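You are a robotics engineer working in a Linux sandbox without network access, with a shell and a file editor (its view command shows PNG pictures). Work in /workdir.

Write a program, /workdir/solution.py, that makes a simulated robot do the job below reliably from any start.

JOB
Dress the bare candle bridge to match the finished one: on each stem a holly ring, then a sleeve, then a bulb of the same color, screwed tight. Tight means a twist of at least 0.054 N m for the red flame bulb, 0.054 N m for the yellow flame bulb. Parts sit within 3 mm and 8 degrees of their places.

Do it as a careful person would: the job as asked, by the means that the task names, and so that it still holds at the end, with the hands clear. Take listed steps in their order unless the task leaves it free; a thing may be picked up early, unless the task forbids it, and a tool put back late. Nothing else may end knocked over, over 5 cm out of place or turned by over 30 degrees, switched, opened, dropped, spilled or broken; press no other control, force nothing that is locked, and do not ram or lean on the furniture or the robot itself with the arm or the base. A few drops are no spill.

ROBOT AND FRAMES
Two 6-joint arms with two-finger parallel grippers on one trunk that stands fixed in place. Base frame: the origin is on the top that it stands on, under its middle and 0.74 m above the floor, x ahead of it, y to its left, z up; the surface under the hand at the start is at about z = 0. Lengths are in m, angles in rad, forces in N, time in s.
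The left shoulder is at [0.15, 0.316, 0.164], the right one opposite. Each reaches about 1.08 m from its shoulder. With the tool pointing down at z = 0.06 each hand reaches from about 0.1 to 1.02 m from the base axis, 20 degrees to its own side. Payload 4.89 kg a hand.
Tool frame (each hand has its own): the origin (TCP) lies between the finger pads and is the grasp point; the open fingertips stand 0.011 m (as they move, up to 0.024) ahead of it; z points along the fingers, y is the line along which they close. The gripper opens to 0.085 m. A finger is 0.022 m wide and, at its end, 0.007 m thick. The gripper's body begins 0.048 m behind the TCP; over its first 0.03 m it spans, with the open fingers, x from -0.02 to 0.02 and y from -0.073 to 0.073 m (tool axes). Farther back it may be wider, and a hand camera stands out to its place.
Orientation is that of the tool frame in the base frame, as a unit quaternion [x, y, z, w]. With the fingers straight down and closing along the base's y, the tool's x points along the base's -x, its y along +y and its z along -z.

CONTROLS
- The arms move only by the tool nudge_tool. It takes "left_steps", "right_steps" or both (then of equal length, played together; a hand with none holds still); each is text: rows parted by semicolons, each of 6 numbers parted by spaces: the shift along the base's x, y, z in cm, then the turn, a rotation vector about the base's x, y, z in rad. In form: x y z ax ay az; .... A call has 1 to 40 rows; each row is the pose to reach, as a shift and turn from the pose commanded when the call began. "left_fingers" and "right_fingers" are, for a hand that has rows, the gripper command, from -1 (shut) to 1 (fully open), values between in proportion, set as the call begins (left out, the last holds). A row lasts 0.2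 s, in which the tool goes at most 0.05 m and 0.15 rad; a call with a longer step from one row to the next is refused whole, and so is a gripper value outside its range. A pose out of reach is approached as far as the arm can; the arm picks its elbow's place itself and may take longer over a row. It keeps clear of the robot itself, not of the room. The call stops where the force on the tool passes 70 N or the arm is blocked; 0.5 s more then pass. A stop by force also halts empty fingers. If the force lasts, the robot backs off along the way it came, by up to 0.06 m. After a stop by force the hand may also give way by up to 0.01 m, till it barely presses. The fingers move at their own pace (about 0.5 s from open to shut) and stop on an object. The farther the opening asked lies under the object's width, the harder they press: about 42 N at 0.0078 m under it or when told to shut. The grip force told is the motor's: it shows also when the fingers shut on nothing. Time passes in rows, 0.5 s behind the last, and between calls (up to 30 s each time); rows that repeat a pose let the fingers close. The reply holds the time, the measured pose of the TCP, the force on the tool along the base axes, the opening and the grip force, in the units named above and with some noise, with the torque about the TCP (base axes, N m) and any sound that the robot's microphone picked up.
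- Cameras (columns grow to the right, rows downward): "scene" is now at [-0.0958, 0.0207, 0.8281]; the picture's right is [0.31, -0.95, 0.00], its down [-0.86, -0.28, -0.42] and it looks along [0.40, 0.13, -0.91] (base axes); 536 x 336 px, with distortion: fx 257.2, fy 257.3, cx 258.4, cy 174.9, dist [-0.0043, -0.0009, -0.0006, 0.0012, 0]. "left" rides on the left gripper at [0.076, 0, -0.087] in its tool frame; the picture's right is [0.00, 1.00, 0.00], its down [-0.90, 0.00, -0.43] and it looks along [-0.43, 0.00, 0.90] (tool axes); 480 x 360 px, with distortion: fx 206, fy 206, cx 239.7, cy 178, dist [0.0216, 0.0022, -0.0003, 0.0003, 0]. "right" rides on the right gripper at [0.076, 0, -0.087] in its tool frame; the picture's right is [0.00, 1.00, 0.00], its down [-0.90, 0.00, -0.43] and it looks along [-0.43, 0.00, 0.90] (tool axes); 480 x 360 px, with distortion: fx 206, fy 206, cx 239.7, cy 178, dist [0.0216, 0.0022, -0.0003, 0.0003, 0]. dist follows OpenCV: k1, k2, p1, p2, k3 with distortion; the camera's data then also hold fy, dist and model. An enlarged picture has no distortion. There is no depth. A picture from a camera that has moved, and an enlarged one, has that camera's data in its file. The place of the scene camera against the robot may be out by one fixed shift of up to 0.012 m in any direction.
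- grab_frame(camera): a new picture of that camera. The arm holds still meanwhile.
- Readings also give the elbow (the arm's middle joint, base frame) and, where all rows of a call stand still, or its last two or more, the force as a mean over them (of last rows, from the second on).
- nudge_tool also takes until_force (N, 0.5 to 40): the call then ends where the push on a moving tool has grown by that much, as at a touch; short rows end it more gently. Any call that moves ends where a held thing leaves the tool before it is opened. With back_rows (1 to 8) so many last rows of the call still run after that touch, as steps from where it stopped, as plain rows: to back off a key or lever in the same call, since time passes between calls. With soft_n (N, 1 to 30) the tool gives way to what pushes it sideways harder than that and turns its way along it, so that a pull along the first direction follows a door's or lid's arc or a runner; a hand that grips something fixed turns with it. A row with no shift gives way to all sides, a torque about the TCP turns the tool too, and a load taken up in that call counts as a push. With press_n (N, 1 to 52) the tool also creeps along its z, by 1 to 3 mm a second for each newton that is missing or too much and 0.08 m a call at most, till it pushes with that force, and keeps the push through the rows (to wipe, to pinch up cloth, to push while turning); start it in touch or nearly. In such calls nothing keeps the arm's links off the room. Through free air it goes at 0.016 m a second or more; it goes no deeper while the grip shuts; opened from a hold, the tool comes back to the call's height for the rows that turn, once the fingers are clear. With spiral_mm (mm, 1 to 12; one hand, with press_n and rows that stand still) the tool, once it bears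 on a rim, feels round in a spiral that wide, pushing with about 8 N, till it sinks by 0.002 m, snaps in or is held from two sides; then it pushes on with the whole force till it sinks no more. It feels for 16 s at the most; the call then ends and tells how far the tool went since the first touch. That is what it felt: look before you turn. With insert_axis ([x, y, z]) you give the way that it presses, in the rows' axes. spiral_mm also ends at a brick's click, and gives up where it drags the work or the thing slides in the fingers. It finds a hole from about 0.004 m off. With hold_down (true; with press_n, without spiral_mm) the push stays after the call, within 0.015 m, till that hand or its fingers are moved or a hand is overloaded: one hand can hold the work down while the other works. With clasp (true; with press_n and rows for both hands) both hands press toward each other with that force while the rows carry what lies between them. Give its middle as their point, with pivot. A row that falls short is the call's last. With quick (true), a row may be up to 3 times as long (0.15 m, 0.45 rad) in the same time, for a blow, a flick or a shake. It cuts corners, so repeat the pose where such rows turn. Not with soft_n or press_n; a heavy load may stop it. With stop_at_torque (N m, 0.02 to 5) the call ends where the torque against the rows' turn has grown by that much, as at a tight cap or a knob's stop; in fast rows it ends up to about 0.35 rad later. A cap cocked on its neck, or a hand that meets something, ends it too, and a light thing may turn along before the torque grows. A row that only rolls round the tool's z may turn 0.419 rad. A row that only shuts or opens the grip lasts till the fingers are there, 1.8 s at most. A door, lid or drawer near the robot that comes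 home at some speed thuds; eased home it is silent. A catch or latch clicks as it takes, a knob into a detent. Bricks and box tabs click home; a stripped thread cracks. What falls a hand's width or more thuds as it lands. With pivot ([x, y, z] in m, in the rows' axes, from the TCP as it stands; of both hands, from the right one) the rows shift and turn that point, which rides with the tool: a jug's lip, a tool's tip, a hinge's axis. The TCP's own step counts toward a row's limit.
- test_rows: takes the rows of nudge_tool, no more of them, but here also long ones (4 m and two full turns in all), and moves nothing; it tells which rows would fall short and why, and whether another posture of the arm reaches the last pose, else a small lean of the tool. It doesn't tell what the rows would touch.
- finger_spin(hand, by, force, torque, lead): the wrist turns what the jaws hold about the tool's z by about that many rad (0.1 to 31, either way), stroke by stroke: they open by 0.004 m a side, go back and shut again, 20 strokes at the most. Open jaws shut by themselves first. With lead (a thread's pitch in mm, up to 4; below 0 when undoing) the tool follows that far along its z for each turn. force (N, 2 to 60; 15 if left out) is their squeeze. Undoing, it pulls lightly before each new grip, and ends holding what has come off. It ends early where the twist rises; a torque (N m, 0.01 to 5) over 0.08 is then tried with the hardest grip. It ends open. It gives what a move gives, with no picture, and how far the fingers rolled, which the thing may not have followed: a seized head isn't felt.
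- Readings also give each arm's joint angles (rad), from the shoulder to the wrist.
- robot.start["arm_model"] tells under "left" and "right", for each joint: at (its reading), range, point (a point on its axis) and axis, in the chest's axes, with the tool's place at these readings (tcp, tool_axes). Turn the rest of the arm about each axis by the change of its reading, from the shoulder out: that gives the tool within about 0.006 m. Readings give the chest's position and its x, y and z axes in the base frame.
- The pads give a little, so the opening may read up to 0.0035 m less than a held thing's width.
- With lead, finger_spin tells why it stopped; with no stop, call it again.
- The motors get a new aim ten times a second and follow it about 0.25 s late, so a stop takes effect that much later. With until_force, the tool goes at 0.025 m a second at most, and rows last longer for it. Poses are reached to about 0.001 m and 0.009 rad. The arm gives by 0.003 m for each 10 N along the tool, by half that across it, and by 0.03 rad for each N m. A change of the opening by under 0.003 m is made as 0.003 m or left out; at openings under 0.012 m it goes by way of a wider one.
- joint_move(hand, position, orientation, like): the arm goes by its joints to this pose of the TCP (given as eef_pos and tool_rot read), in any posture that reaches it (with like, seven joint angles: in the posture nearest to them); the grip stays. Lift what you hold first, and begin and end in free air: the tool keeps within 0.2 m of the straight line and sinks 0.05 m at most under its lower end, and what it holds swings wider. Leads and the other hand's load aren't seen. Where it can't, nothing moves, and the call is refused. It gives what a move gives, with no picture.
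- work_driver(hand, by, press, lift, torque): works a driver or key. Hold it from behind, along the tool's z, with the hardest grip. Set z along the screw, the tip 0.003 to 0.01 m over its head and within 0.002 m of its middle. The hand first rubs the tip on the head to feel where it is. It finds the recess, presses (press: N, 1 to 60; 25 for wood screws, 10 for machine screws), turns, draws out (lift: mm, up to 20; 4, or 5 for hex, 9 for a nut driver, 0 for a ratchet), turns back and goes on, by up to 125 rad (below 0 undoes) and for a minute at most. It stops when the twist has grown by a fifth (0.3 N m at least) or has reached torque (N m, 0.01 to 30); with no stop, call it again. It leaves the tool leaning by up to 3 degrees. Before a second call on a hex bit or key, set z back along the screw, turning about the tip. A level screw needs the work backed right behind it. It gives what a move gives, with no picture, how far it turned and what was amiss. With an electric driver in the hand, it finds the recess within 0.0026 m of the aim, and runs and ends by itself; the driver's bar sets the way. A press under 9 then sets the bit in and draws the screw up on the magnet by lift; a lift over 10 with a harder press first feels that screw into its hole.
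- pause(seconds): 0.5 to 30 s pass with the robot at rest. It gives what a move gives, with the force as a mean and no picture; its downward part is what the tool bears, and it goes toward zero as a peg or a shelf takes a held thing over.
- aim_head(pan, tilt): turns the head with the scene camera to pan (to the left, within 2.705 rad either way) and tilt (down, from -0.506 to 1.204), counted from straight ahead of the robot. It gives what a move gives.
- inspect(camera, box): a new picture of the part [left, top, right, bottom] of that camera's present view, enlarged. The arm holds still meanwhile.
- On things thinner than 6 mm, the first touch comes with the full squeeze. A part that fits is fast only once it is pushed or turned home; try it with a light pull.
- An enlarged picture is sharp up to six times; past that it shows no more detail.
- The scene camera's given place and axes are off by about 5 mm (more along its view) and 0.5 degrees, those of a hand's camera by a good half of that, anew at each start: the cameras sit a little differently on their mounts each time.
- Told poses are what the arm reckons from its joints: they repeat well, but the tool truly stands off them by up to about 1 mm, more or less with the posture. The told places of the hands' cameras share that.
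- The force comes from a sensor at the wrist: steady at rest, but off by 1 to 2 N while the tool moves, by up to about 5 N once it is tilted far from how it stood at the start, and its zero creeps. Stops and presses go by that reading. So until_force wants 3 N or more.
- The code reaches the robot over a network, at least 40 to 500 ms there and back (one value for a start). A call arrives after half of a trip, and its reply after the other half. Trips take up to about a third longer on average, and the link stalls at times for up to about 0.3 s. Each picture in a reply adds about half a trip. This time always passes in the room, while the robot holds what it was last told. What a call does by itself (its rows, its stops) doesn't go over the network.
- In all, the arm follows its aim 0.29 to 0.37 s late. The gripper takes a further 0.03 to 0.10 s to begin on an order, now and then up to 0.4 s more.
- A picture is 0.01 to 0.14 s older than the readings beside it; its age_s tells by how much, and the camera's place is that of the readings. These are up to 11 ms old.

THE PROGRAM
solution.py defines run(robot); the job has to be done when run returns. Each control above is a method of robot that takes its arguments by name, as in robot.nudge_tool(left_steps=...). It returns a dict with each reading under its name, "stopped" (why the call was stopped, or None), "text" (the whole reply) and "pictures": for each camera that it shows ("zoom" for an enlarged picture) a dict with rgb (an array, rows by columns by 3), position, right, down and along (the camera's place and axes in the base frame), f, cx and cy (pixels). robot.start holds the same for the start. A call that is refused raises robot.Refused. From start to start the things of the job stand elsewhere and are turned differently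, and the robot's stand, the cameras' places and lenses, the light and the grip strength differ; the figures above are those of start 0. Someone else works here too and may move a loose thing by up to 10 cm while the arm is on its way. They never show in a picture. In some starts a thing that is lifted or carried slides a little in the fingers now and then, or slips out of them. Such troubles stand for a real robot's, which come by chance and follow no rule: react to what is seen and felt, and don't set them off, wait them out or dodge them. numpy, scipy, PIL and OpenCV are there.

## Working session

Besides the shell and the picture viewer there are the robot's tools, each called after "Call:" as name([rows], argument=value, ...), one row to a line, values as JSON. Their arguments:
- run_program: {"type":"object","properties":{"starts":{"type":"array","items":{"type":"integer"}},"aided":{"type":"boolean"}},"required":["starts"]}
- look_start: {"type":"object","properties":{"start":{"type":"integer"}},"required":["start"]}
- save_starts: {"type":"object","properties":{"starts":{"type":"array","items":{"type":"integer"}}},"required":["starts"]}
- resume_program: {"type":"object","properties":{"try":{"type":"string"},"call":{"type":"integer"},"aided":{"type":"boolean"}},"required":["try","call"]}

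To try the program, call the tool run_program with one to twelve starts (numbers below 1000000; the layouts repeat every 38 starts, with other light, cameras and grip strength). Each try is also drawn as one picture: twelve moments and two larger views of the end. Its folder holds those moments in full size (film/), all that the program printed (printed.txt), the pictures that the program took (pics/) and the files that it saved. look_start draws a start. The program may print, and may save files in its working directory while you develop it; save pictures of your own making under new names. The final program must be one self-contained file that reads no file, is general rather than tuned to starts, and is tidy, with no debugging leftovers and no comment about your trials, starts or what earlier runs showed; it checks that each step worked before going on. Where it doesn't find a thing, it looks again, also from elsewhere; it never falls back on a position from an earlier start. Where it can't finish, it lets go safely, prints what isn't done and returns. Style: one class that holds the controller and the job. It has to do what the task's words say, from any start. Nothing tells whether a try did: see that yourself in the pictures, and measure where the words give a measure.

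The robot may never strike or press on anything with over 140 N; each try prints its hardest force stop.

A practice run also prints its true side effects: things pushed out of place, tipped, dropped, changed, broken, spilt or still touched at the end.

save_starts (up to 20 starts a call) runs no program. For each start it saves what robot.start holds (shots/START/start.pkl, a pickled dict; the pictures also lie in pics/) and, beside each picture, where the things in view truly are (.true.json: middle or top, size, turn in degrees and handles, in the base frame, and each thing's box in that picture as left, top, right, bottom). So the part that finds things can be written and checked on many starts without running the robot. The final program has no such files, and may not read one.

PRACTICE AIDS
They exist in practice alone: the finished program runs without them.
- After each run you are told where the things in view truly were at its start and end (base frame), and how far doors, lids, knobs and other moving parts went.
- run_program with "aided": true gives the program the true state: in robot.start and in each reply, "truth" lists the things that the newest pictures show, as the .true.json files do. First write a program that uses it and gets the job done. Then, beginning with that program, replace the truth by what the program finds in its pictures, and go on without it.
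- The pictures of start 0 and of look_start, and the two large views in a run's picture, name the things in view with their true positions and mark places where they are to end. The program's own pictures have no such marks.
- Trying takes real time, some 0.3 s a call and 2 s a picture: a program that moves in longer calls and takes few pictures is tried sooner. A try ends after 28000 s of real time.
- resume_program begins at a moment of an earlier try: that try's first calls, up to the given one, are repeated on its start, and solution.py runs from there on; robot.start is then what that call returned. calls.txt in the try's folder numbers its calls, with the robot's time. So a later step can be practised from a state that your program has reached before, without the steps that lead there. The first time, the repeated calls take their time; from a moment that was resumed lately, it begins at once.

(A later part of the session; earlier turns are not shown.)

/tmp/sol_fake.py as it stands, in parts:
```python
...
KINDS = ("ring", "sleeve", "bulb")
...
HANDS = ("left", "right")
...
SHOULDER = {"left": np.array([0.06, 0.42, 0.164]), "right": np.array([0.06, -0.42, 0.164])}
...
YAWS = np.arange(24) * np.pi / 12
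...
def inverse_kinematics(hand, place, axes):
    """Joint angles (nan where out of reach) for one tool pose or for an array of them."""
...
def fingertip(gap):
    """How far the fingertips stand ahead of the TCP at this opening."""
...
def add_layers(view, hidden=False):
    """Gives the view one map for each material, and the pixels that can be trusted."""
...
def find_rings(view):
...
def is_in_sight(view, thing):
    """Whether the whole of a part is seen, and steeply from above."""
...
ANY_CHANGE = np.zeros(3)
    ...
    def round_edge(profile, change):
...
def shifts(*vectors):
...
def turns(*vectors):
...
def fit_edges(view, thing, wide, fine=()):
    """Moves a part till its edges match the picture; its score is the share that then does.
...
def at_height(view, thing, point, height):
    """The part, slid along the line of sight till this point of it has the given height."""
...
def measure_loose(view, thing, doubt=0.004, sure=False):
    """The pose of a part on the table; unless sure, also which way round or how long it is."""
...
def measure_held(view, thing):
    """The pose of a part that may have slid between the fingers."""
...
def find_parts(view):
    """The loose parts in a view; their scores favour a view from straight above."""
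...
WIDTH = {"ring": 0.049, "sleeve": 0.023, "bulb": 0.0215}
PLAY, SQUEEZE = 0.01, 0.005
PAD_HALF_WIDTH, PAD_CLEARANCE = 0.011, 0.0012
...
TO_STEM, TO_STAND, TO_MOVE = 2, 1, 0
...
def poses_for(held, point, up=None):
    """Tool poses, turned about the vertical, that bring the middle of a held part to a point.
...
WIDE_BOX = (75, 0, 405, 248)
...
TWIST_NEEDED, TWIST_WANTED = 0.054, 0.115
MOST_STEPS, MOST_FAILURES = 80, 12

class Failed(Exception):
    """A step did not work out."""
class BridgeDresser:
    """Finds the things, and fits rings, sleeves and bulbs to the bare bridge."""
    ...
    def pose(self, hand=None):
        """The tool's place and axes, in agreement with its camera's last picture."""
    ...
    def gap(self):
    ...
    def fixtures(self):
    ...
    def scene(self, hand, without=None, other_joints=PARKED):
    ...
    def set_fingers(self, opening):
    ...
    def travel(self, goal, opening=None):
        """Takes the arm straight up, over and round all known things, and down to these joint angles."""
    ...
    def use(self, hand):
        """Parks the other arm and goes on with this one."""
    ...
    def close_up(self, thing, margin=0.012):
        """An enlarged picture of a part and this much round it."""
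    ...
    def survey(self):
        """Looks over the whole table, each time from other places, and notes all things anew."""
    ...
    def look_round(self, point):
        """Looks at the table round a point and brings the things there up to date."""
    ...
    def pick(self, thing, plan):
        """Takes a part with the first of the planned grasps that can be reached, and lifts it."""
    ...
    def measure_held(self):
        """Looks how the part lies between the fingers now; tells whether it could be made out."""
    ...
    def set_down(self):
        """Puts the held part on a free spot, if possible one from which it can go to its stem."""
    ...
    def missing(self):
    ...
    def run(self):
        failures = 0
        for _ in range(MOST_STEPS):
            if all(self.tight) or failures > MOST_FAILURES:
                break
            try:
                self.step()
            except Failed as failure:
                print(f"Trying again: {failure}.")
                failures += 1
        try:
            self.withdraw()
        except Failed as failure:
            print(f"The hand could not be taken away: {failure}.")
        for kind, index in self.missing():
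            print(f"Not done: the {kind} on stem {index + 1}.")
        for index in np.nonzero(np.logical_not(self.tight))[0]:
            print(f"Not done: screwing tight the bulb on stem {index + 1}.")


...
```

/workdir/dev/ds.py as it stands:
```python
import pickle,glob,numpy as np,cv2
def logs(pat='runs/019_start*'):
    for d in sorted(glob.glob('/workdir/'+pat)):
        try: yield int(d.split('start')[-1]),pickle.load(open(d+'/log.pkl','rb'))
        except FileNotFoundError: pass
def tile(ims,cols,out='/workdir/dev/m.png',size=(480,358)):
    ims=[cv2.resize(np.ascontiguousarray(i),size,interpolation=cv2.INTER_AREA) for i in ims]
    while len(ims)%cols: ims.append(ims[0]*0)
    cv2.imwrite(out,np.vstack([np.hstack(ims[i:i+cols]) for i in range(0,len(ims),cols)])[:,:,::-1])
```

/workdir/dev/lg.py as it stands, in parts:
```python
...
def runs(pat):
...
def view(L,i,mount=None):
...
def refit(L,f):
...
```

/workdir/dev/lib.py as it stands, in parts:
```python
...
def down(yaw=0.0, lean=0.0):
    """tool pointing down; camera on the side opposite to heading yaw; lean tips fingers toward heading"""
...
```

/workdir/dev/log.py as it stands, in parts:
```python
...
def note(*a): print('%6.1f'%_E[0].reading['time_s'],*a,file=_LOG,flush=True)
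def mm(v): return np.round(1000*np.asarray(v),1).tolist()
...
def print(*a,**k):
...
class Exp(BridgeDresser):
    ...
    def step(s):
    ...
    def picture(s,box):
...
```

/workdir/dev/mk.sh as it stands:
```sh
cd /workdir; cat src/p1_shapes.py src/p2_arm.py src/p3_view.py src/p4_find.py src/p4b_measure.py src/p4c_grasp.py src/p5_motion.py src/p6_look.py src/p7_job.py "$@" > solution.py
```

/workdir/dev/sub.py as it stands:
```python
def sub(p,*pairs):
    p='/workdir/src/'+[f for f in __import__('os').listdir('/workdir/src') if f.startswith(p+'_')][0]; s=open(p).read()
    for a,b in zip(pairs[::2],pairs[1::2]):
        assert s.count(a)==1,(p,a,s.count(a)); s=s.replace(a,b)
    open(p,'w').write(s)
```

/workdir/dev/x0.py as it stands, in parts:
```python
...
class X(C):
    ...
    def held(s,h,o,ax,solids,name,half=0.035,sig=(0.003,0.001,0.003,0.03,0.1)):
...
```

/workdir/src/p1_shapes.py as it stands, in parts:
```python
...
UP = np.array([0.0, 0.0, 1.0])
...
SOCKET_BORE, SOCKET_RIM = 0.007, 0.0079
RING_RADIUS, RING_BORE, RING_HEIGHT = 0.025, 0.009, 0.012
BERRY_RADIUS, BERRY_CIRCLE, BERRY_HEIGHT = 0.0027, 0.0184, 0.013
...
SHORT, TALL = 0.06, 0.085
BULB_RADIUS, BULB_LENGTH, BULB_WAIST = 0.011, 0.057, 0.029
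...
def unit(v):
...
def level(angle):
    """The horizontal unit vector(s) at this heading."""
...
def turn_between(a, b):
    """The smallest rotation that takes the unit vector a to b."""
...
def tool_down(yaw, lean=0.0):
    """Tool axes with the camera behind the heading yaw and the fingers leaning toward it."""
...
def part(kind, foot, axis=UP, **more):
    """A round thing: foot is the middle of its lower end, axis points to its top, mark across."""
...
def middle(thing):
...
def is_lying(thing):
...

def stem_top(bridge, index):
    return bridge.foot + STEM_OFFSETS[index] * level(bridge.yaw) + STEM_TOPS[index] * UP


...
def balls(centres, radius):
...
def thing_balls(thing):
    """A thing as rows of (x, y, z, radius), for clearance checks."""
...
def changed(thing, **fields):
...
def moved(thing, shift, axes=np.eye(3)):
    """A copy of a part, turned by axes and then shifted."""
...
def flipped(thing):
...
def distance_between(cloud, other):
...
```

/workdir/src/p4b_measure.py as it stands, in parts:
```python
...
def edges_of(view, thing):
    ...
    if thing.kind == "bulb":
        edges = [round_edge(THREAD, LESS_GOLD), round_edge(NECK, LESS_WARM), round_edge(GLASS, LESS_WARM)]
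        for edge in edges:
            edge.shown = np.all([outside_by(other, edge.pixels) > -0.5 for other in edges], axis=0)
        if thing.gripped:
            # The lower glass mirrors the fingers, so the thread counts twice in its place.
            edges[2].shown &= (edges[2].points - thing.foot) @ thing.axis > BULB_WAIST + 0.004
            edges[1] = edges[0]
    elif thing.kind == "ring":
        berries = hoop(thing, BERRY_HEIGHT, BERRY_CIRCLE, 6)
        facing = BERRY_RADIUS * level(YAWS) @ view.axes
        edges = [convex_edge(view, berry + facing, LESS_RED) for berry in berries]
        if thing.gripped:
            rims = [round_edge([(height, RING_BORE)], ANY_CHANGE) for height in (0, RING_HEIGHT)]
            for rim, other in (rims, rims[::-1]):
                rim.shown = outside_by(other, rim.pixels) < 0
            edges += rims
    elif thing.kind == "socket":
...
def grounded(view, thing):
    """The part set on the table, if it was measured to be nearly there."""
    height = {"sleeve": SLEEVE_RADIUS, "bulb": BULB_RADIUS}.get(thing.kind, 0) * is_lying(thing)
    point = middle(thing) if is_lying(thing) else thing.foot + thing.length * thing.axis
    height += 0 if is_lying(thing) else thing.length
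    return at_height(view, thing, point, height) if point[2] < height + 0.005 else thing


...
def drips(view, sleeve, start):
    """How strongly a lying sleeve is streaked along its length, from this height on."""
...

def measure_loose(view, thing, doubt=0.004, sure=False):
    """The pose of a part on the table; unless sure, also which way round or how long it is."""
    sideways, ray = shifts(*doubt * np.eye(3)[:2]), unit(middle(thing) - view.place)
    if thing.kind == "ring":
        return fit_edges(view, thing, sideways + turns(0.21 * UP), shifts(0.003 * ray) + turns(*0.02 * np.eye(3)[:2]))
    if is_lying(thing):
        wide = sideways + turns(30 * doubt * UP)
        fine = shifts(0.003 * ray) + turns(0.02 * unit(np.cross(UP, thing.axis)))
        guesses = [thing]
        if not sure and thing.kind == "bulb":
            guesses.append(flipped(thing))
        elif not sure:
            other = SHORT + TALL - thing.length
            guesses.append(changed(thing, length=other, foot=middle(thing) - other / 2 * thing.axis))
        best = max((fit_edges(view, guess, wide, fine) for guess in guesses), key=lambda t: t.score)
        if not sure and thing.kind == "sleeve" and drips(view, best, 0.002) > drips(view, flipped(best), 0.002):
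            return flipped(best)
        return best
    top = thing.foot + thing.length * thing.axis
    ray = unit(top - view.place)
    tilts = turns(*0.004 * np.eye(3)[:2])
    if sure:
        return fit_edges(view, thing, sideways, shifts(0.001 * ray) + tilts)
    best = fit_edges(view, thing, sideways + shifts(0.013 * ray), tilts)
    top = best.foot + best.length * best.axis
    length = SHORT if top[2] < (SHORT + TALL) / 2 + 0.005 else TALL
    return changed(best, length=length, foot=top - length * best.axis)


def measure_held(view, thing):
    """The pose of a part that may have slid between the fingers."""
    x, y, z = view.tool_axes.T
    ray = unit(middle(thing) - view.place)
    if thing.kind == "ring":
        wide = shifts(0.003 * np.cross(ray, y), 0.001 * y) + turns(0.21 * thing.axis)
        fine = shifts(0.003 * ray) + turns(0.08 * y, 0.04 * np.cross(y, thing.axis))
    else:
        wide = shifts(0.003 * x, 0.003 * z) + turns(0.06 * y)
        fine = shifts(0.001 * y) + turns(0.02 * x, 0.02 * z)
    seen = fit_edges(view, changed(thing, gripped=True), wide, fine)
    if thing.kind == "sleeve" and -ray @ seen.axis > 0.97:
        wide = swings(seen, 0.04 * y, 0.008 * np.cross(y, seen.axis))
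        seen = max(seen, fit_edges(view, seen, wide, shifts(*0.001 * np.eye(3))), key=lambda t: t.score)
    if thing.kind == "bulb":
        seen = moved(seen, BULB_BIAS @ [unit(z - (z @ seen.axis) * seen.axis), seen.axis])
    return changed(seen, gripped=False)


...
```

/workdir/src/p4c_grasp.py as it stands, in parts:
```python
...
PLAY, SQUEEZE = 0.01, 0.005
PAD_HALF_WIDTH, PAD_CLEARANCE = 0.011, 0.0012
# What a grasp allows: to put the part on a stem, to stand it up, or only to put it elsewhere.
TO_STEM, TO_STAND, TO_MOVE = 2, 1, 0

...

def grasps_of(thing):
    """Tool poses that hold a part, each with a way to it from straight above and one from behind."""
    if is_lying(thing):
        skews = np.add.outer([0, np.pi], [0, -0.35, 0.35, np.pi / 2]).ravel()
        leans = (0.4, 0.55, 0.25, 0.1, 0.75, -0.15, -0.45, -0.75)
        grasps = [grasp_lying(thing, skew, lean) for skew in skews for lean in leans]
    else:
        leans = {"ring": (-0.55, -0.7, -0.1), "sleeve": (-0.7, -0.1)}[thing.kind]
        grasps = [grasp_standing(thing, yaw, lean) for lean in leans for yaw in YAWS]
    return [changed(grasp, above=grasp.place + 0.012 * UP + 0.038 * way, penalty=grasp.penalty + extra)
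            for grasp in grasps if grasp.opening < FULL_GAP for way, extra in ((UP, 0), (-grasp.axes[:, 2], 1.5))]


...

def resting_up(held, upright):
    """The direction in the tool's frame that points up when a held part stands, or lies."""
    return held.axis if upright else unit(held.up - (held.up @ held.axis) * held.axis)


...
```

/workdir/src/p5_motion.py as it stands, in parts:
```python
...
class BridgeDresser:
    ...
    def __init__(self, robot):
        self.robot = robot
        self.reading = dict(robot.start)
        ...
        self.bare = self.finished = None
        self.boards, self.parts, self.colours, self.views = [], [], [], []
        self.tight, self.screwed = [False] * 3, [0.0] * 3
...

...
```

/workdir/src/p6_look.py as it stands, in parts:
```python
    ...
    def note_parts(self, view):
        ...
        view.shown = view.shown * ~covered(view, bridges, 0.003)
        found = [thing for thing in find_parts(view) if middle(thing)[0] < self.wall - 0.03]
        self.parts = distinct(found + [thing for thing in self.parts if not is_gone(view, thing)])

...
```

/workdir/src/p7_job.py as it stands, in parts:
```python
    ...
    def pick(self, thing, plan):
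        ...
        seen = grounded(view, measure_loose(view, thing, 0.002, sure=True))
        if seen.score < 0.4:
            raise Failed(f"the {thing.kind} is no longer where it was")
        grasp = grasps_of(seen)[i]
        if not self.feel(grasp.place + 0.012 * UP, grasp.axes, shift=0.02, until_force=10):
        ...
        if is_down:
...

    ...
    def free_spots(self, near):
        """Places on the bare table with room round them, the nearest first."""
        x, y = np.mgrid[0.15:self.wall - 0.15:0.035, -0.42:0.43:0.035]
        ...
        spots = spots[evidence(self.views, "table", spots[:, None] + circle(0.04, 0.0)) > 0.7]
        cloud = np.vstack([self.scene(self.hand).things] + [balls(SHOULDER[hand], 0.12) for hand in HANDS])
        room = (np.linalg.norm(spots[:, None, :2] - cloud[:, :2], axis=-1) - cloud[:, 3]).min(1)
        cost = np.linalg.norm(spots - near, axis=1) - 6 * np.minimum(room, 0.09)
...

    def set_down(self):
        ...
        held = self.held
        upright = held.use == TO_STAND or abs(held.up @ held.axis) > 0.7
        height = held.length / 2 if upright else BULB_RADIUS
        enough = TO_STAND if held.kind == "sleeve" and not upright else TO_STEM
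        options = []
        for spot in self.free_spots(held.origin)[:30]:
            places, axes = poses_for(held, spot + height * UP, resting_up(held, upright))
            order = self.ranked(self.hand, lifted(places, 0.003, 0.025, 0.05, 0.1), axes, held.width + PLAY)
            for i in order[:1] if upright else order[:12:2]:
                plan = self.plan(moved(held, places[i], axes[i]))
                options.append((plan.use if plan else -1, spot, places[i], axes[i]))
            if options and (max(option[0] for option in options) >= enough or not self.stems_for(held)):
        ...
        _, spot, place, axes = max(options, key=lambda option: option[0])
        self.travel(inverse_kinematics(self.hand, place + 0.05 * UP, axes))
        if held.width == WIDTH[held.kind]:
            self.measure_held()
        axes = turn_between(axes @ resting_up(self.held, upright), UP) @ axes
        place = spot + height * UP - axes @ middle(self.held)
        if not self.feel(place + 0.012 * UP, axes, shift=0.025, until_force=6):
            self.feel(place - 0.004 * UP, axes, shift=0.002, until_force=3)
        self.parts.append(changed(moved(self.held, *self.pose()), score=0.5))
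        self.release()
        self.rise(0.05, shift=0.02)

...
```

```bash
cd /workdir; grep -v "  #\|  part" runs/028_start11/log.txt | awk '$1>537 && $1<620' | cut -c1-170; grep -c set_down runs/028_start11/log.txt;  grep -v "  #\|  part\|  fit" runs/028_start11/log.txt | awk '$1>900' | cut -c1-120 | head -30; grep "  part" runs/028_start21/log.txt | head -14;  grep "  part" runs/028_start8/log.txt | head -14; python3 dev/lg.py 028_start8 67 68; cp dev/m.png dev/m1.png;  python3 dev/lg.py 028_start21 86 87; python3 -c "
import cv2,numpy as np
cv2.imwrite('dev/m.png',np.vstack([cv2.imread('dev/m1.png'),cv2.imread('dev/m.png')]))"
```

```text
 537.8 PRINT The bulb on stem 1 is tight at 0.18 N m.
 537.8 #220 examine left ('bulb', 'red', 0.057, [190.7, -286.5, 11.0], [-0.33, -0.95, -0.0])
 544.3   fit examine bulb pic 77 score 0.86 at [193.3, -289.4, 10.2] dfoot [-0.9, 0.4, -0.7] daxis 0.7 z -0.006
 544.3 #223 pick left ('bulb', 'red', 0.057, [193.3, -289.4, 11.0], [-0.32, -0.95, -0.01])
 552.8   fit pick bulb pic 78 score 0.78 at [193.4, -288.5, 11.6] dfoot [0.2, 0.8, 0.4] daxis 0.5 z 0.001
 563.2 #230 set_down left
 568.3   fit measure_held bulb pic 79 score 0.87 at [186.6, -242.1, 60.9] dfoot [3.3, 0.1, -1.4] daxis 0.4 z -0.003
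 568.3   fit measure_held bulb pic 79 score 0.85 at [186.9, -241.8, 61.1] dfoot [0.2, 0.0, -0.5] daxis 0.3 z -0.008
 577.6 #236 examine left ('bulb', 'red', 0.057, [184.9, -245.0, 10.7], [-0.5, -0.86, -0.0])
 582.5   fit examine bulb pic 81 score 0.86 at [183.5, -248.8, 10.2] dfoot [-0.8, -0.6, -0.7] daxis 0.4 z -0.004
 582.5 #239 pick left ('bulb', 'red', 0.057, [183.5, -248.8, 11.0], [-0.5, -0.86, -0.0])
 588.2   fit pick bulb pic 82 score 0.79 at [184.0, -248.1, 11.2] dfoot [0.6, 0.7, 0.1] daxis 0.3 z 0.000
 598.0 #246 set_down left
 603.0   fit measure_held bulb pic 83 score 0.85 at [186.6, -242.4, 60.7] dfoot [3.3, 0.2, -1.1] daxis 0.4 z -0.006
 603.0   fit measure_held bulb pic 83 score 0.86 at [186.7, -242.2, 60.9] dfoot [0.1, -0.0, -0.3] daxis 0.2 z -0.009
 612.3 #252 examine left ('bulb', 'red', 0.057, [185.1, -244.6, 10.5], [-0.5, -0.87, 0.01])
 617.1   fit examine bulb pic 85 score 0.85 at [182.9, -248.2, 10.2] dfoot [-0.8, -0.5, -0.7] daxis 0.3 z -0.002
 617.1 #255 pick left ('bulb', 'red', 0.057, [182.9, -248.2, 11.0], [-0.5, -0.87, -0.0])
14
 910.8 #390 set_down left
 925.0 #396 examine left ('bulb', 'red', 0.057, [184.8, -245.5, 10.5], [-0.48, -0.88, 0.0])
 929.8 #399 pick left ('bulb', 'red', 0.057, [182.6, -249.1, 11.0], [-0.48, -0.88, -0.0])
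 945.4 #406 set_down left
 959.7 #412 examine left ('bulb', 'red', 0.057, [185.0, -244.9, 11.1], [-0.51, -0.86, 0.0])
 964.5 #415 pick left ('bulb', 'red', 0.057, [183.2, -249.0, 11.0], [-0.51, -0.86, -0.0])
 980.4 #422 set_down left
 995.0 #428 examine left ('bulb', 'red', 0.057, [185.2, -245.1, 10.7], [-0.49, -0.87, 0.0])
 999.8 #431 pick left ('bulb', 'red', 0.057, [183.2, -249.0, 11.0], [-0.49, -0.87, -0.0])
1015.3 #438 set_down left
1030.0 #444 examine left ('bulb', 'red', 0.057, [185.3, -245.0, 10.9], [-0.3, -0.96, 0.0])
1035.4 #447 pick left ('bulb', 'red', 0.057, [184.7, -249.5, 11.0], [-0.29, -0.96, -0.0])
1056.7 #455 stand_in left 2
1065.1 #458 lower_onto left
1071.7   depth 5.7 True off 1.1
1075.8 #463 tighten left 2
1194.4 PRINT The bulb on stem 3 is tight at 0.14 N m.
1194.4 #485 examine left ('bulb', 'yellow', 0.057, [96.7, -142.1, 11.0], [0.48, 0.88, -0.0])
1200.4 #488 pick left ('bulb', 'yellow', 0.057, [96.4, -142.3, 11.0], [0.48, 0.88, -0.0])
1218.7 #495 stand_in left 1
1223.9 #498 lower_onto left
1230.5   depth 4.7 True off 1.0
1234.2 #503 tighten left 1
1351.1 PRINT The bulb on stem 2 is tight at 0.11 N m.
1361.4 END cpu 70.908073054
  76.0   part sleeve None 0.085 [312.5, 147.4, 42.5] [-0.0, -0.0, 1.0] 1.01
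  76.0   part ring None 0.012 [165.0, 197.5, 6.0] [-0.0, 0.0, 1.0] 0.98
  76.0   part sleeve None 0.06 [567.8, 128.8, 30.0] [0.0, 0.0, 1.0] 0.93
  76.0   part ring None 0.012 [373.1, 386.9, 6.0] [-0.01, -0.0, 1.0] 0.89
  76.0   part bulb red 0.057 [145.2, -285.2, 11.0] [-0.22, -0.98, -0.01] 0.88
  76.0   part ring None 0.012 [151.9, -10.3, 6.0] [-0.0, -0.0, 1.0] 0.84
  76.0   part bulb red 0.057 [246.9, -150.1, 11.0] [0.78, 0.63, -0.01] 0.82
  76.0   part sleeve None 0.06 [296.1, 267.4, 30.0] [0.0, 0.0, 1.0] 0.8
  76.0   part sleeve None 0.06000000000000001 [294.9, -384.9, 11.7] [-0.0, 1.0, 0.0] 0.64
  76.0   part bulb yellow 0.057 [321.9, 550.6, 11.0] [-1.0, 0.09, -0.01] 0.47
 788.0   part bulb yellow 0.057 [410.7, -299.8, 11.0] [-0.53, -0.85, -0.0] 0.92
 788.0   part sleeve None 0.085 [323.9, -376.4, 11.7] [-0.0, 1.0, -0.0] 0.54
 788.0   part sleeve None 0.06000000000000001 [296.3, -388.6, 11.7] [-0.01, 1.0, -0.0] 0.53
  72.4   part ring None 0.012 [241.6, 382.0, 6.0] [-0.0, -0.0, 1.0] 0.93
  72.4   part ring None 0.012 [300.7, 264.9, 6.0] [-0.0, 0.0, 1.0] 0.92
  72.4   part bulb red 0.057 [278.2, -107.5, 11.0] [-0.17, 0.99, -0.0] 0.91
  72.4   part bulb red 0.057 [212.1, -142.2, 11.0] [0.04, -1.0, -0.0] 0.88
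  72.4   part sleeve None 0.06 [486.4, 105.6, 30.0] [0.0, 0.0, 1.0] 0.87
  72.4   part bulb yellow 0.057 [446.2, -125.4, 11.0] [-0.13, -0.99, 0.0] 0.85
  72.4   part sleeve None 0.06 [425.7, 124.7, 30.0] [-0.0, 0.0, 1.0] 0.85
  72.4   part sleeve None 0.085 [484.3, 11.5, 42.5] [-0.0, 0.0, 1.0] 0.85
  72.4   part ring None 0.012 [180.1, 51.4, 6.0] [-0.0, 0.0, 1.0] 0.79
 416.6   part bulb red 0.057 [210.0, -142.8, 11.0] [0.05, -1.0, -0.0] 0.96
 416.6   part bulb yellow 0.057 [448.0, -126.3, 11.0] [-0.13, -0.99, 0.0] 0.96
 416.6   part sleeve None 0.085 [485.2, 9.4, 42.5] [-0.0, 0.0, 1.0] 0.92
 416.6   part bulb red 0.057 [276.4, -107.1, 11.0] [-0.18, 0.98, -0.0] 0.89
```

View /workdir/dev/m.png

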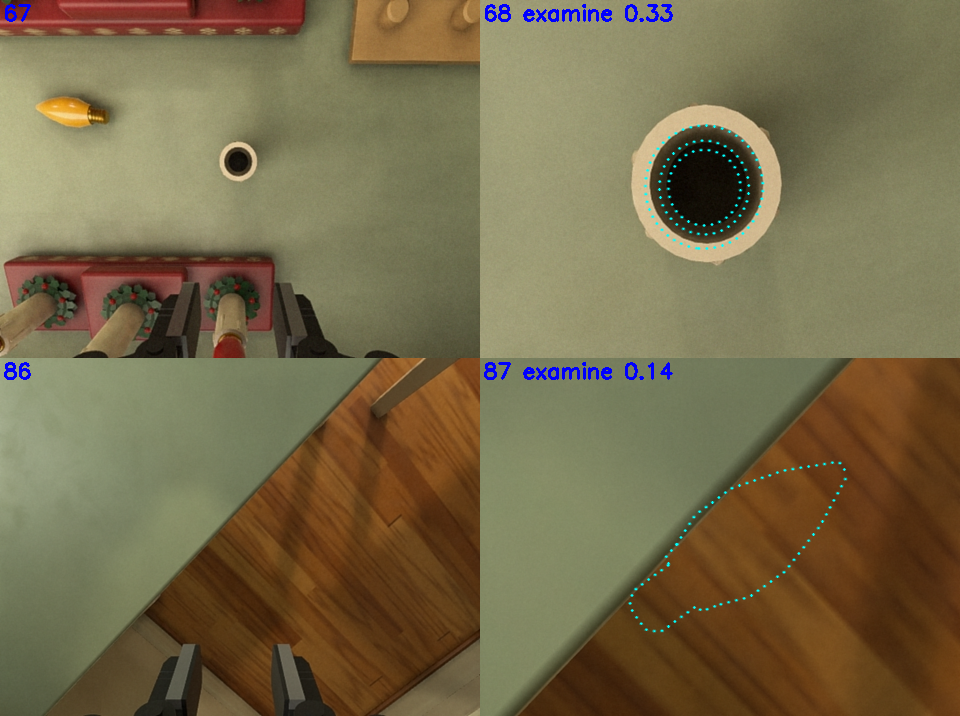

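```bash
cd /workdir; python3 - <<'E'
exec(open('/workdir/dev/sub.py').read())
sub('p1','''def stem_top(bridge''','''def is_upturned(thing):
    return thing.axis[2] < -0.7


def stem_top(bridge''')
sub('p4b','''    elif thing.kind == "ring":
        berries''','''    elif thing.kind == "ring" and (view.place - thing.foot) @ thing.axis < 0:
        edges = [round_edge([(0, RING_BORE)], ANY_CHANGE), round_edge([(0, RING_HUB)], ANY_CHANGE)]
    elif thing.kind == "ring":
        berries''',
'''    point = middle(thing) if is_lying(thing) else thing.foot + thing.length * thing.axis
''','''    point = middle(thing) + (0 if is_lying(thing) else thing.length / 2 * UP)
''',
'''        return fit_edges(view, thing, sideways + turns(0.21 * UP), shifts(0.003 * ray) + turns(*0.02 * np.eye(3)[:2]))
''','''        fine = shifts(0.003 * ray) + turns(*0.02 * np.eye(3)[:2])
        upright = flipped(thing) if is_upturned(thing) else thing
        best = fit_edges(view, upright, sideways + turns(0.21 * UP), fine)
        if best.score > 0.4 or (sure and not is_upturned(thing)):
            return best
        return fit_edges(view, flipped(upright), sideways, fine)
''',
'''    best = fit_edges(view, thing, sideways + shifts(0.013 * ray), tilts)
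''','''    guesses = [at_height(view, thing, top, length + 0.006) for length in (SHORT, TALL)]
    best = max((fit_edges(view, guess, sideways + shifts(0.005 * ray), tilts) for guess in guesses),
               key=lambda t: t.score)
''')
sub('p1','RING_RADIUS, RING_BORE, RING_HEIGHT = 0.025, 0.009, 0.012','RING_RADIUS, RING_HUB, RING_BORE, RING_HEIGHT = 0.025, 0.021, 0.009, 0.012')
sub('p4c','''def grasps_of(thing):''','''def grasp_upturned(thing, yaw, lean):
    """A ring that lies on its berries is taken with a lean, to be put down with the opposite one."""
    width, axes = WIDTH["ring"], tool_down(yaw, lean)
    corner = axes @ [-PAD_HALF_WIDTH, 0, fingertip(width)]
    offset = (PAD_CLEARANCE - RING_HEIGHT / 2) * UP - corner + (0.009 + 0.01 * lean) * level(yaw)
    return Rec(place=middle(thing) + offset, axes=axes, width=width, opening=width + PLAY,
               penalty=0.0, use=TO_STAND if lean < -1 else TO_MOVE)


def grasps_of(thing):''',
'''    else:
        leans = {"ring"''','''    elif is_upturned(thing):
        grasps = [grasp_upturned(thing, yaw, lean) for lean in (-1.05, -0.55, -0.1) for yaw in YAWS]
    else:
        leans = {"ring"''',
'''def resting_up(held, upright):
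    """The direction in the tool's frame that points up when a held part stands, or lies."""
    return held.axis if upright else unit(held.up - (held.up @ held.axis) * held.axis)
''','''def resting(held):
    """How a held part is put down: the way in the tool's frame that points up, and its middle's height."""
    along = held.up @ held.axis
    if held.use == TO_STAND and held.kind == "ring":
        up = tool_down(0.0, TOPPLING_LEAN)[2]
        return up, RING_RADIUS * np.linalg.norm(np.cross(up, held.axis)) + RING_HEIGHT / 2 * up @ held.axis
    if held.use == TO_STAND or abs(along) > 0.7:
        return held.axis * (-1 if along < -0.7 else 1), held.length / 2
    return unit(held.up - along * held.axis), BULB_RADIUS


def settled(thing):
    """A part after it was let go: a ring that stood on its rim has toppled."""
    if thing.kind == "ring" and is_lying(thing):
        return part("ring", (middle(thing) - 0.015 * thing.axis) * [1, 1, 0], score=0.5)
    return changed(thing, score=0.5)
''',
'''PAD_HALF_WIDTH, PAD_CLEARANCE = 0.011, 0.0012
''','''PAD_HALF_WIDTH, PAD_CLEARANCE = 0.011, 0.0012
TOPPLING_LEAN = 0.9
''')
sub('p7','''        upright = held.use == TO_STAND or abs(held.up @ held.axis) > 0.7
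        height = held.length / 2 if upright else BULB_RADIUS
        enough = TO_STAND if held.kind == "sleeve" and not upright else TO_STEM
''','''        up, height = resting(held)
        enough = TO_STEM if held.kind == "bulb" or up @ held.axis > 0.2 else TO_STAND
''',
'''poses_for(held, spot + height * UP, resting_up(held, upright))''','''poses_for(held, spot + height * UP, up)''',
'''            for i in order[:1] if upright else order[:12:2]:
                plan = self.plan(moved(held, places[i], axes[i]))
''','''            for i in order[:12:2] if abs(up @ held.axis) < 0.2 else order[:1]:
                plan = self.plan(settled(moved(held, places[i], axes[i])))
''',
'''        self.travel(inverse_kinematics(self.hand, place + 0.05 * UP, axes))
        if held.width == WIDTH[held.kind]:
            self.measure_held()
        axes = turn_between(axes @ resting_up(self.held, upright), UP) @ axes
''','''        self.used_spots.append(spot)
        self.travel(inverse_kinematics(self.hand, place + 0.05 * UP, axes))
        if held.width == WIDTH[held.kind] and held.up @ held.axis > -0.7:
            self.measure_held()
        axes = turn_between(axes @ resting(self.held)[0], UP) @ axes
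''',
'''        self.parts.append(changed(moved(self.held, *self.pose()), score=0.5))
''','''        self.parts.append(settled(moved(self.held, *self.pose())))
''',
'''        """Places on the bare table with room round them, the nearest first."""''','''        """Places on the bare table with room round them and not used before, the nearest first."""''',
'''        cloud = np.vstack([self.scene(self.hand).things] + [balls(SHOULDER[hand], 0.12) for hand in HANDS])
''','''        cloud = np.vstack([self.scene(self.hand).things, balls([*SHOULDER.values()], 0.12)]
                          + [balls(spot, 0.0) for spot in self.used_spots])
''')
sub('p5','''self.boards, self.parts, self.colours, self.views = [], [], [], []''','''self.boards, self.parts, self.colours, self.views, self.used_spots = [], [], [], [], []''')
sub('p6','''        found = [thing for thing in find_parts(view) if middle(thing)[0] < self.wall - 0.03]
''','''        solid = np.vstack([thing_balls(thing) for thing in self.fixtures()])
        found = [thing for thing in find_parts(view) if middle(thing)[0] < self.wall - 0.03
                 and not (is_lying(thing) and distance_between(thing_balls(thing), solid) < -0.009)]
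''')
E
cat > dev/e22.py <<'E'
def experiment(s):
    s.survey()
    s.parts=[t for t in s.parts if t.kind!='ring']
    ring=flipped(part('ring',[0.336,0.413,0],score=1)); s.parts.append(ring)
    s.use('left'); s.look_round(middle(ring)); v=s.close_up(ring,0.02); measure_loose(v,ring)
    s.parts=[t for t in s.parts if t.kind!='ring']+[ring]
    plan=s.plan(ring); note(plan.hand,plan.use,len(plan.order))
    ml=measure_loose
    globals()['measure_loose']=lambda v,t,*a,**k:(ml(v,t,*a,**k),changed(t,score=1))[1]
    s.pick(ring,plan); s.close_up(moved(s.held,*s.pose()),0.02)
    globals()['measure_loose']=ml
    rel=s.release
    def release():
        s.picture(WIDE_BOX); rel(); s.picture(WIDE_BOX)
    s.release=release
    s.set_down()
    s.look_round(middle(s.parts[-1]))
    note([(t.kind,mm(middle(t)),t.axis) for t in s.parts if t.kind=='ring'])
E
python3 dev/rs.py dev/e22.py 028_start13:110
```

```text
(no output)
```

Call:
resume_program(try="028_start13", call=110)

```text
start 13: the program ran to its end; ended at 323 s after 46 calls; force stops 0; side effects: none; picture: runs/029_start13/film.png
truly, at the start (base frame, m): bare candle bridge middle [0.411, -0.076, 0.071], turned 100.0 degrees; holly ring middle [0.26, 0.124, 0.006], turned 166.0 degrees; short candle sleeve middle [0.283, -0.077, 0.03], turned 19.0 degrees; holly ring middle [0.247, 0.319, 0.006], turned -2.0 degrees; tall candle sleeve middle [0.226, 0.194, 0.043], turned 100.0 degrees; holly ring middle [0.266, 0.009, 0.006], turned 67.0 degrees; short candle sleeve middle [0.111, 0.2, 0.03], turned -105.0 degrees; red flame bulb middle [0.174, -0.127, 0.011], turned 21.0 degrees; red flame bulb middle [0.415, -0.324, 0.011], turned -95.0 degrees; peg board middle [0.38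, 0.18, 0.013], turned -90.0 degrees; finished candle bridge middle [0.61, -0.08, 0.093], turned -90.0 degrees; bulb holder middle [0.31, -0.34, 0.01], turned -90.0 degrees
truly, at the end (base frame, m): bare candle bridge middle [0.411, -0.076, 0.071], turned 100.0 degrees; holly ring middle [0.426, -0.16, 0.03], turned 90.0 degrees; short candle sleeve middle [0.283, -0.077, 0.03], turned 19.0 degrees; holly ring middle [0.347, 0.409, 0.006], turned 80.0 degrees; tall candle sleeve middle [0.226, 0.194, 0.043], turned 100.0 degrees; holly ring middle [0.396, 0.008, 0.03], turned 109.0 degrees; short candle sleeve middle [0.111, 0.2, 0.03], turned -105.0 degrees; red flame bulb middle [0.174, -0.127, 0.011], turned 21.0 degrees; yellow flame bulb middle [0.179, -0.36, 0.011], turned -119.0 degrees; red flame bulb middle [0.415, -0.324, 0.011], turned -95.0 degrees; peg board middle [0.38, 0.18, 0.013], turned -90.0 degrees
```

```bash
cd /workdir; grep -v "  part" runs/029_start13/log.txt | cut -c1-200 | tail -30; python3 - <<'E'
import pickle
L=pickle.load(open('/workdir/runs/029_start13/log.pkl','rb')); print(len(L['pics']),[(i,e['wide']) for i,e in enumerate(L['pics'])][-9:])
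E
```

```text
 230.8 #110 survey left
 262.6 #131 check_stems right
 271.3   fit check_stems sleeve pic 10 score 0.17 at [426.4, -157.4, 61.2] dfoot [-1.3, 1.2, -4.8] daxis 2.1 z 0.999
 271.3   fit check_stems ring pic 11 score 0.09 at [412.2, -75.0, 50.8] dfoot [-0.2, 0.9, 0.8] daxis 0.1 z 1.000
 271.3   fit check_stems sleeve pic 12 score 0.26 at [396.9, 8.5, 64.1] dfoot [0.9, 1.4, -1.9] daxis 1.2 z 1.000
 271.3   bare [412.4, -75.9, 0.0] 1.76 9 fin [612.0, -81.0, 0.0] 0.68 ['red', 'yellow', 'red'] boards 2
 284.8   fit experiment ring pic 14 score 0.29 at [337.4, 412.2, 7.0] dfoot [1.4, -0.8, 1.0] daxis 0.1 z -1.000
 284.8 left 1 29
 284.8 #139 pick left ('ring', None, 0.012, [336.0, 413.0, 6.0], [0.0, -0.0, -1.0])
 290.0   fit <lambda> ring pic 15 score 0.37 at [336.3, 412.6, 5.6] dfoot [0.2, -0.4, -0.4] daxis 0.4 z -1.000
 292.7   #142 pick p [344.7, 418.3, 32.7] F [-3.9, -3.0, 0.8] Tz -0.12 gap 0.0591
 294.3   #143 pick p [345.9, 418.5, 21.4] F [-4.1, -2.3, 0.9] Tz -0.04 gap 0.0591
 296.5   #144 set_fingers p [345.9, 418.5, 21.4] F [-3.9, -2.4, 1.1] Tz -0.08 gap 0.0497
 299.4 #147 set_down left
 309.4   #149 set_down p [342.6, 415.1, 42.5] F [-3.8, -2.9, 4.5] Tz -0.48 gap 0.0497
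 312.0   #150 set_down p [343.5, 415.6, 29.6] F [-3.4, -3.5, 4.7] Tz -0.53 gap 0.0497 stopped in row 10 (left hand): the force on the tool changed by as much as was asked; the commanded pose now lies 
 313.9   #152 set_fingers p [343.6, 415.4, 30.0] F [-3.0, -3.2, 3.7] Tz -0.5 gap 0.0596
 322.8 [('ring', [348.0, 407.6, 6.0], array([-0.0039, -0.0017,  1.    ]))]
 322.8 END cpu 9.744526659
20 [(11, False), (12, False), (13, True), (14, False), (15, False), (16, False), (17, True), (18, True), (19, True)]
```

```bash
cd /workdir; python3 dev/lg.py 029_start13 13 14 15 16 17 18 19
```

```text
(no output)
```

View /workdir/dev/m.png

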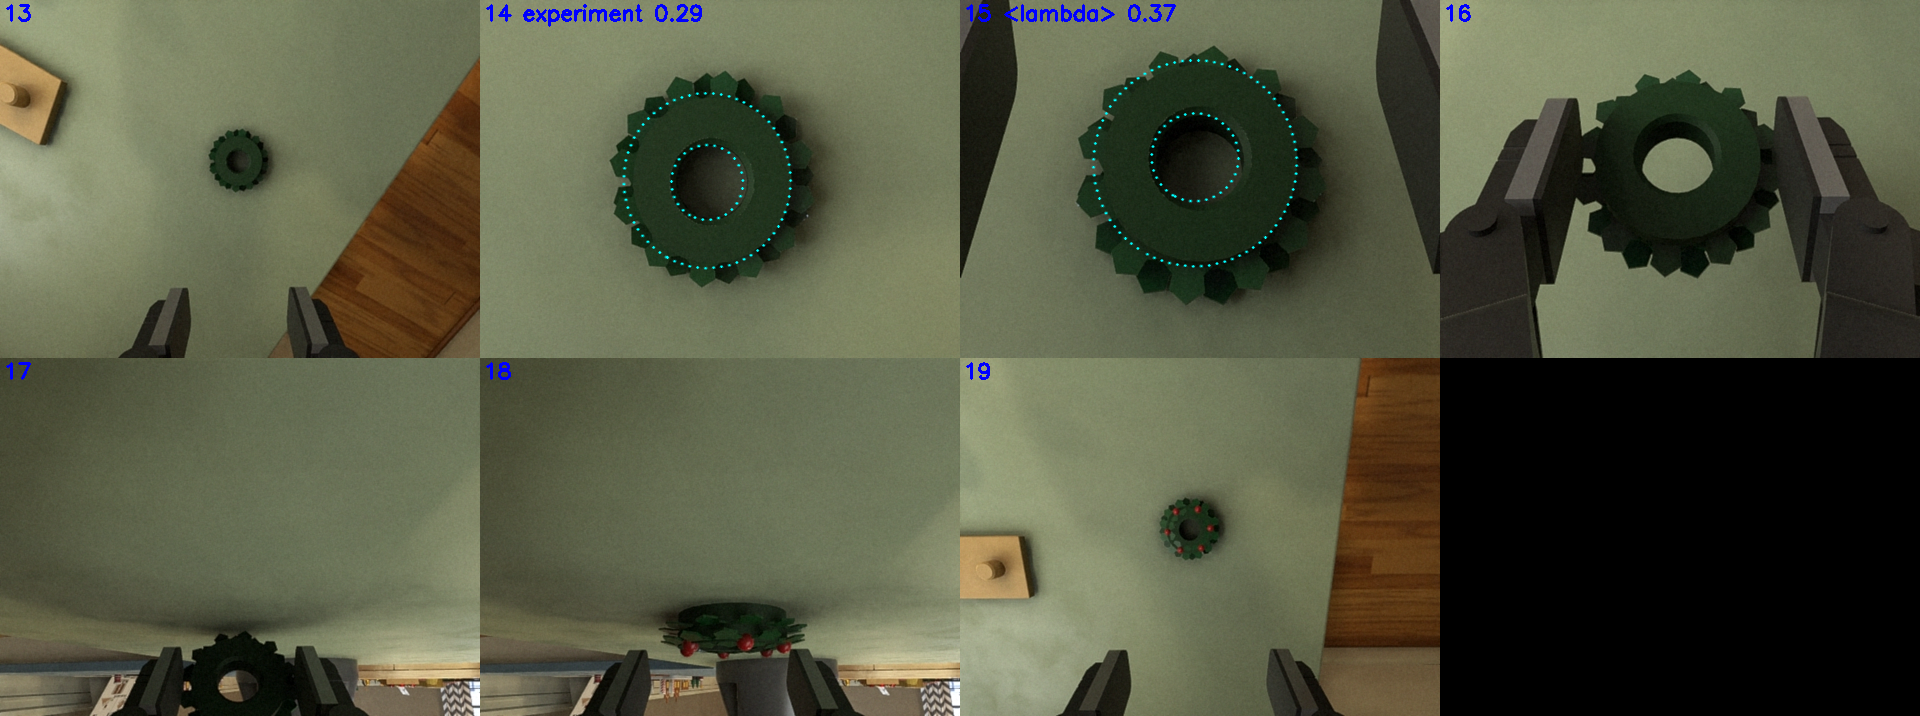

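```bash
cd /workdir
python3 - <<'E'
exec(open('/workdir/dev/sub.py').read())
sub('p1','RING_RADIUS, RING_HUB, RING_BORE, RING_HEIGHT = 0.025, 0.021, 0.009, 0.012','RING_RADIUS, RING_BORE, RING_HEIGHT = 0.025, 0.009, 0.012')
sub('p4b','''    elif thing.kind == "ring" and (view.place - thing.foot) @ thing.axis < 0:
        edges = [round_edge([(0, RING_BORE)], ANY_CHANGE), round_edge([(0, RING_HUB)], ANY_CHANGE)]
''','')
s=open('/workdir/src/p4b_measure.py').read()
a=s.index('def measure_loose'); b=s.index('def measure_held')
s=s[:a]+'''def measure_ring(view, ring, sideways):
    """A ring is measured by its berries; one that shows none lies upside down."""
    fine = shifts(0.003 * unit(middle(ring) - view.place)) + turns(*0.02 * np.eye(3)[:2])
    best = fit_edges(view, flipped(ring) if is_upturned(ring) else ring, sideways + turns(0.21 * UP), fine)
    if best.score < 0.4:
        for outline in find_rings(add_layers(changed(view))):
            if outline.score > 0.8 and np.linalg.norm(middle(outline) - middle(ring)) < 0.015:
                return flipped(outline)
    return best


def measure_lying(view, thing, sideways, sure):
    """A lying bulb or sleeve; unless sure, also which way round it is and how long."""
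    wide = sideways + turns(30 * np.linalg.norm(sideways[0]) * UP)
    fine = shifts(0.003 * unit(middle(thing) - view.place)) + turns(0.02 * unit(np.cross(UP, thing.axis)))
    guesses = [thing]
    if not sure and thing.kind == "bulb":
        guesses.append(flipped(thing))
    elif not sure:
        other = SHORT + TALL - thing.length
        guesses.append(changed(thing, length=other, foot=middle(thing) - other / 2 * thing.axis))
    best = max((fit_edges(view, guess, wide, fine) for guess in guesses), key=lambda t: t.score)
    if not sure and thing.kind == "sleeve" and drips(view, best, 0.002) > drips(view, flipped(best), 0.002):
        return flipped(best)
    return best


def measure_standing(view, sleeve, sideways, sure):
    """A sleeve that stands on the table or on a peg; unless sure, also how long it is."""
    top = sleeve.foot + sleeve.length * sleeve.axis
    ray, tilts = unit(top - view.place), turns(*0.004 * np.eye(3)[:2])
    if sure:
        return fit_edges(view, sleeve, sideways, shifts(0.001 * ray) + tilts)
    guesses = [at_height(view, sleeve, top, length + 0.006) for length in (SHORT, TALL)]
    best = max((fit_edges(view, guess, sideways + shifts(0.005 * ray), tilts) for guess in guesses),
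               key=lambda t: t.score)
    top = best.foot + best.length * best.axis
    length = SHORT if top[2] < (SHORT + TALL) / 2 + 0.005 else TALL
    return changed(best, length=length, foot=top - length * best.axis)


def measure_loose(view, thing, doubt=0.004, sure=False):
    """The pose of a part on the table."""
    sideways = shifts(*doubt * np.eye(3)[:2])
    if thing.kind == "ring":
        return measure_ring(view, thing, sideways)
    return (measure_lying if is_lying(thing) else measure_standing)(view, thing, sideways, sure)


'''+s[b:]
open('/workdir/src/p4b_measure.py','w').write(s)
sub('p7','''        if seen.score < 0.4:
            raise Failed(f"the {thing.kind} is no longer where it was")
        grasp = grasps_of(seen)[i]''','''        if seen.score < 0.4 or seen.axis @ thing.axis < 0.9:
            raise Failed(f"the {thing.kind} is no longer where it was")
        grasp = grasps_of(seen)[i]''')
E
cat > dev/t43.py <<'E'
import sys; sys.argv=['x']
exec(open('/workdir/dev/lg.py').read())
(_,L),=runs('029_start13')
ring=flipped(part('ring',[0.338,0.410,0]))
for i in (13,14,15):
    t=measure_loose(view(L,i),ring); print(i,middle(t),t.axis,t.score)
# sleeves in examine pictures, old against new
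bad=0;n=0
for name,L in list(runs('028_*'))+list(runs('025_*'))+list(runs('023_*')):
    for f in L['fits']:
        if f['who']=='examine' and f['before']['kind']=='sleeve' and abs(f['before']['axis'][2])>.7:
            v,t=refit(L,f); o=Rec(**f['after']); n+=1
            if abs(t.length-o.length)>1e-3 or t.score<0.7 or np.linalg.norm((middle(t)-middle(o))[:2])>0.0007 or abs(t.foot[2])>0.004: print(name,f['pic'],'old',o.length,o.foot,round(o.score,2),'new',t.length,t.foot,round(t.score,2))
print(n)
# upturned ghosts in wide pictures
for name,L in list(runs('028_*')):
    k=0
    for i,e in enumerate(L['pics']):
        if e['wide'] and (i<10 or i%2) and i<110:
            v=wide(L,i)
            for g in find_rings(v):
                if is_in_sight(v,g):
                    t=measure_loose(v,g)
                    if is_upturned(t): print(name,i,middle(t),round(t.score,2))
E
time python3 dev/t43.py
```

```text
13 [0.337 0.415 0.006] [ 0. -0. -1.] 1.0
14 [0.338 0.415 0.006] [ 0. -0. -1.] 1.0
15 [0.335 0.415 0.006] [ 0. -0. -1.] 0.9684650301933289
028_start8 68 old 0.06 [ 0.4869  0.0094 -0.0269] 0.33 new 0.085 [0.4854 0.0107 0.0017] 0.81
58
028_start13 53 [0.337 0.413 0.006] 1.0
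028_start13 71 [0.335 0.413 0.006] 1.0
028_start13 79 [0.335 0.413 0.006] 1.0
028_start13 97 [0.337 0.413 0.006] 1.0
028_start13 105 [0.337 0.413 0.006] 1.0
real	0m22.599s
user	0m20.766s
sys	0m2.068s
```

```bash
cd /workdir; grep -h -B3 "has slipped" runs/02[12]_start*/log.txt | cut -c1-190; python3 - <<'E'
exec(open('/workdir/dev/sub.py').read())
sub('p7','''        failures = 0
        for _ in range(MOST_STEPS):
            if all(self.tight) or failures > MOST_FAILURES:
                break
            try:
                self.step()
            except Failed as failure:
                print(f"Trying again: {failure}.")
                failures += 1
''','''        least_left, steps = np.inf, 0
        while not all(self.tight) and steps < PATIENCE:
            try:
                self.step()
            except Failed as failure:
                print(f"Trying again: {failure}.")
            left = len(self.missing()) + self.tight.count(False)
            least_left, steps = min(least_left, left), 0 if left < least_left else steps + 1
''')
sub('p5','MOST_STEPS, MOST_FAILURES = 80, 12','# So many steps in a row may pass with no part fitted or tightened.\nPATIENCE = 24')
E
cat > dev/drop.py <<'E'
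_rnd=np.random.default_rng(7); _DROPS=None
_follow=BridgeDresser.follow
def follow(s,places,axes,opening=None,**o):
    global _DROPS,_rnd
    if _DROPS is None:
        _rnd=np.random.default_rng(int(abs(s.robot.start['left_eef_pos'][0])*1e4)); _DROPS={k:int(_rnd.integers(3)) for k in KINDS}
    if s.held and s.held.tries==1 and sys._getframe(1).f_code.co_name=='travel' and _DROPS.get(s.held.kind)==sum(s.held.kind in f for f in s.bare.fitted):
        del _DROPS[s.held.kind]
        n=int(_rnd.integers(4,min(12,len(places))))
        _follow(s,places[:n],axes[:n]); kind=s.held.kind; s.held=None; s.set_fingers(s.gap()+0.006); s.outdated=True
        note('DROP',kind,'row',n,'of',len(places),mm(s.pose()[0]))
        raise Failed(f'TEST DROP {kind}')
    return _follow(s,places,axes,opening,**o)
Exp.follow=follow
E
sh dev/mk.sh; cp solution.py /tmp/sol_fake.py; timeout 300 python3 dev/fake.py 11 35 | grep -v "tight at"; sh dev/mk.sh dev/log.py dev/drop.py
```

```text
 464.6 #222 stand_in left 0
 464.6 #222 enter left 0
 467.4   #223 travel p [318.8, -35.2, 174.8] F [0.9, -1.1, 0.0] Tz 0.21 gap 0.0168 heard: thud stopped in row 10 (left hand): the held thing left the tool; the commanded pose is now the meas
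 467.4 PRINT Trying again: the bulb has slipped out of the fingers.
--
 865.1   #419 travel p [563.4, -102.6, 290.7] F [-5.2, -3.1, 2.6] Tz 0.08 gap 0.0215 stops so far: 1, the hardest at 70 N
 871.6   #421 travel p [371.3, -336.6, 259.1] F [0.1, 1.3, 3.5] Tz 0.06 gap 0.0211 stops so far: 1, the hardest at 70 N
 877.7   #423 travel p [346.6, -352.2, 274.5] F [-0.6, -0.2, 0.0] Tz 0.0 gap 0.0148 heard: thud stops so far: 1, the hardest at 70 N stopped in row 25 (left hand): the held thing left the to
 877.7 PRINT One view is left out: the bulb has slipped out of the fingers
== 11 cpu 11 robot 481 pics 88 picks 9
== 35 cpu 17 robot 555 pics 96 picks 11
```

```bash
cd /workdir; grep -l "has slipped" runs/*/log.txt; grep -B8 -A14 "has slipped" runs/022_start1/log.txt | cut -c1-190 | head -40
```

```text
runs/022_start15/log.txt
runs/022_start35/log.txt
runs/028_start13/log.txt
```

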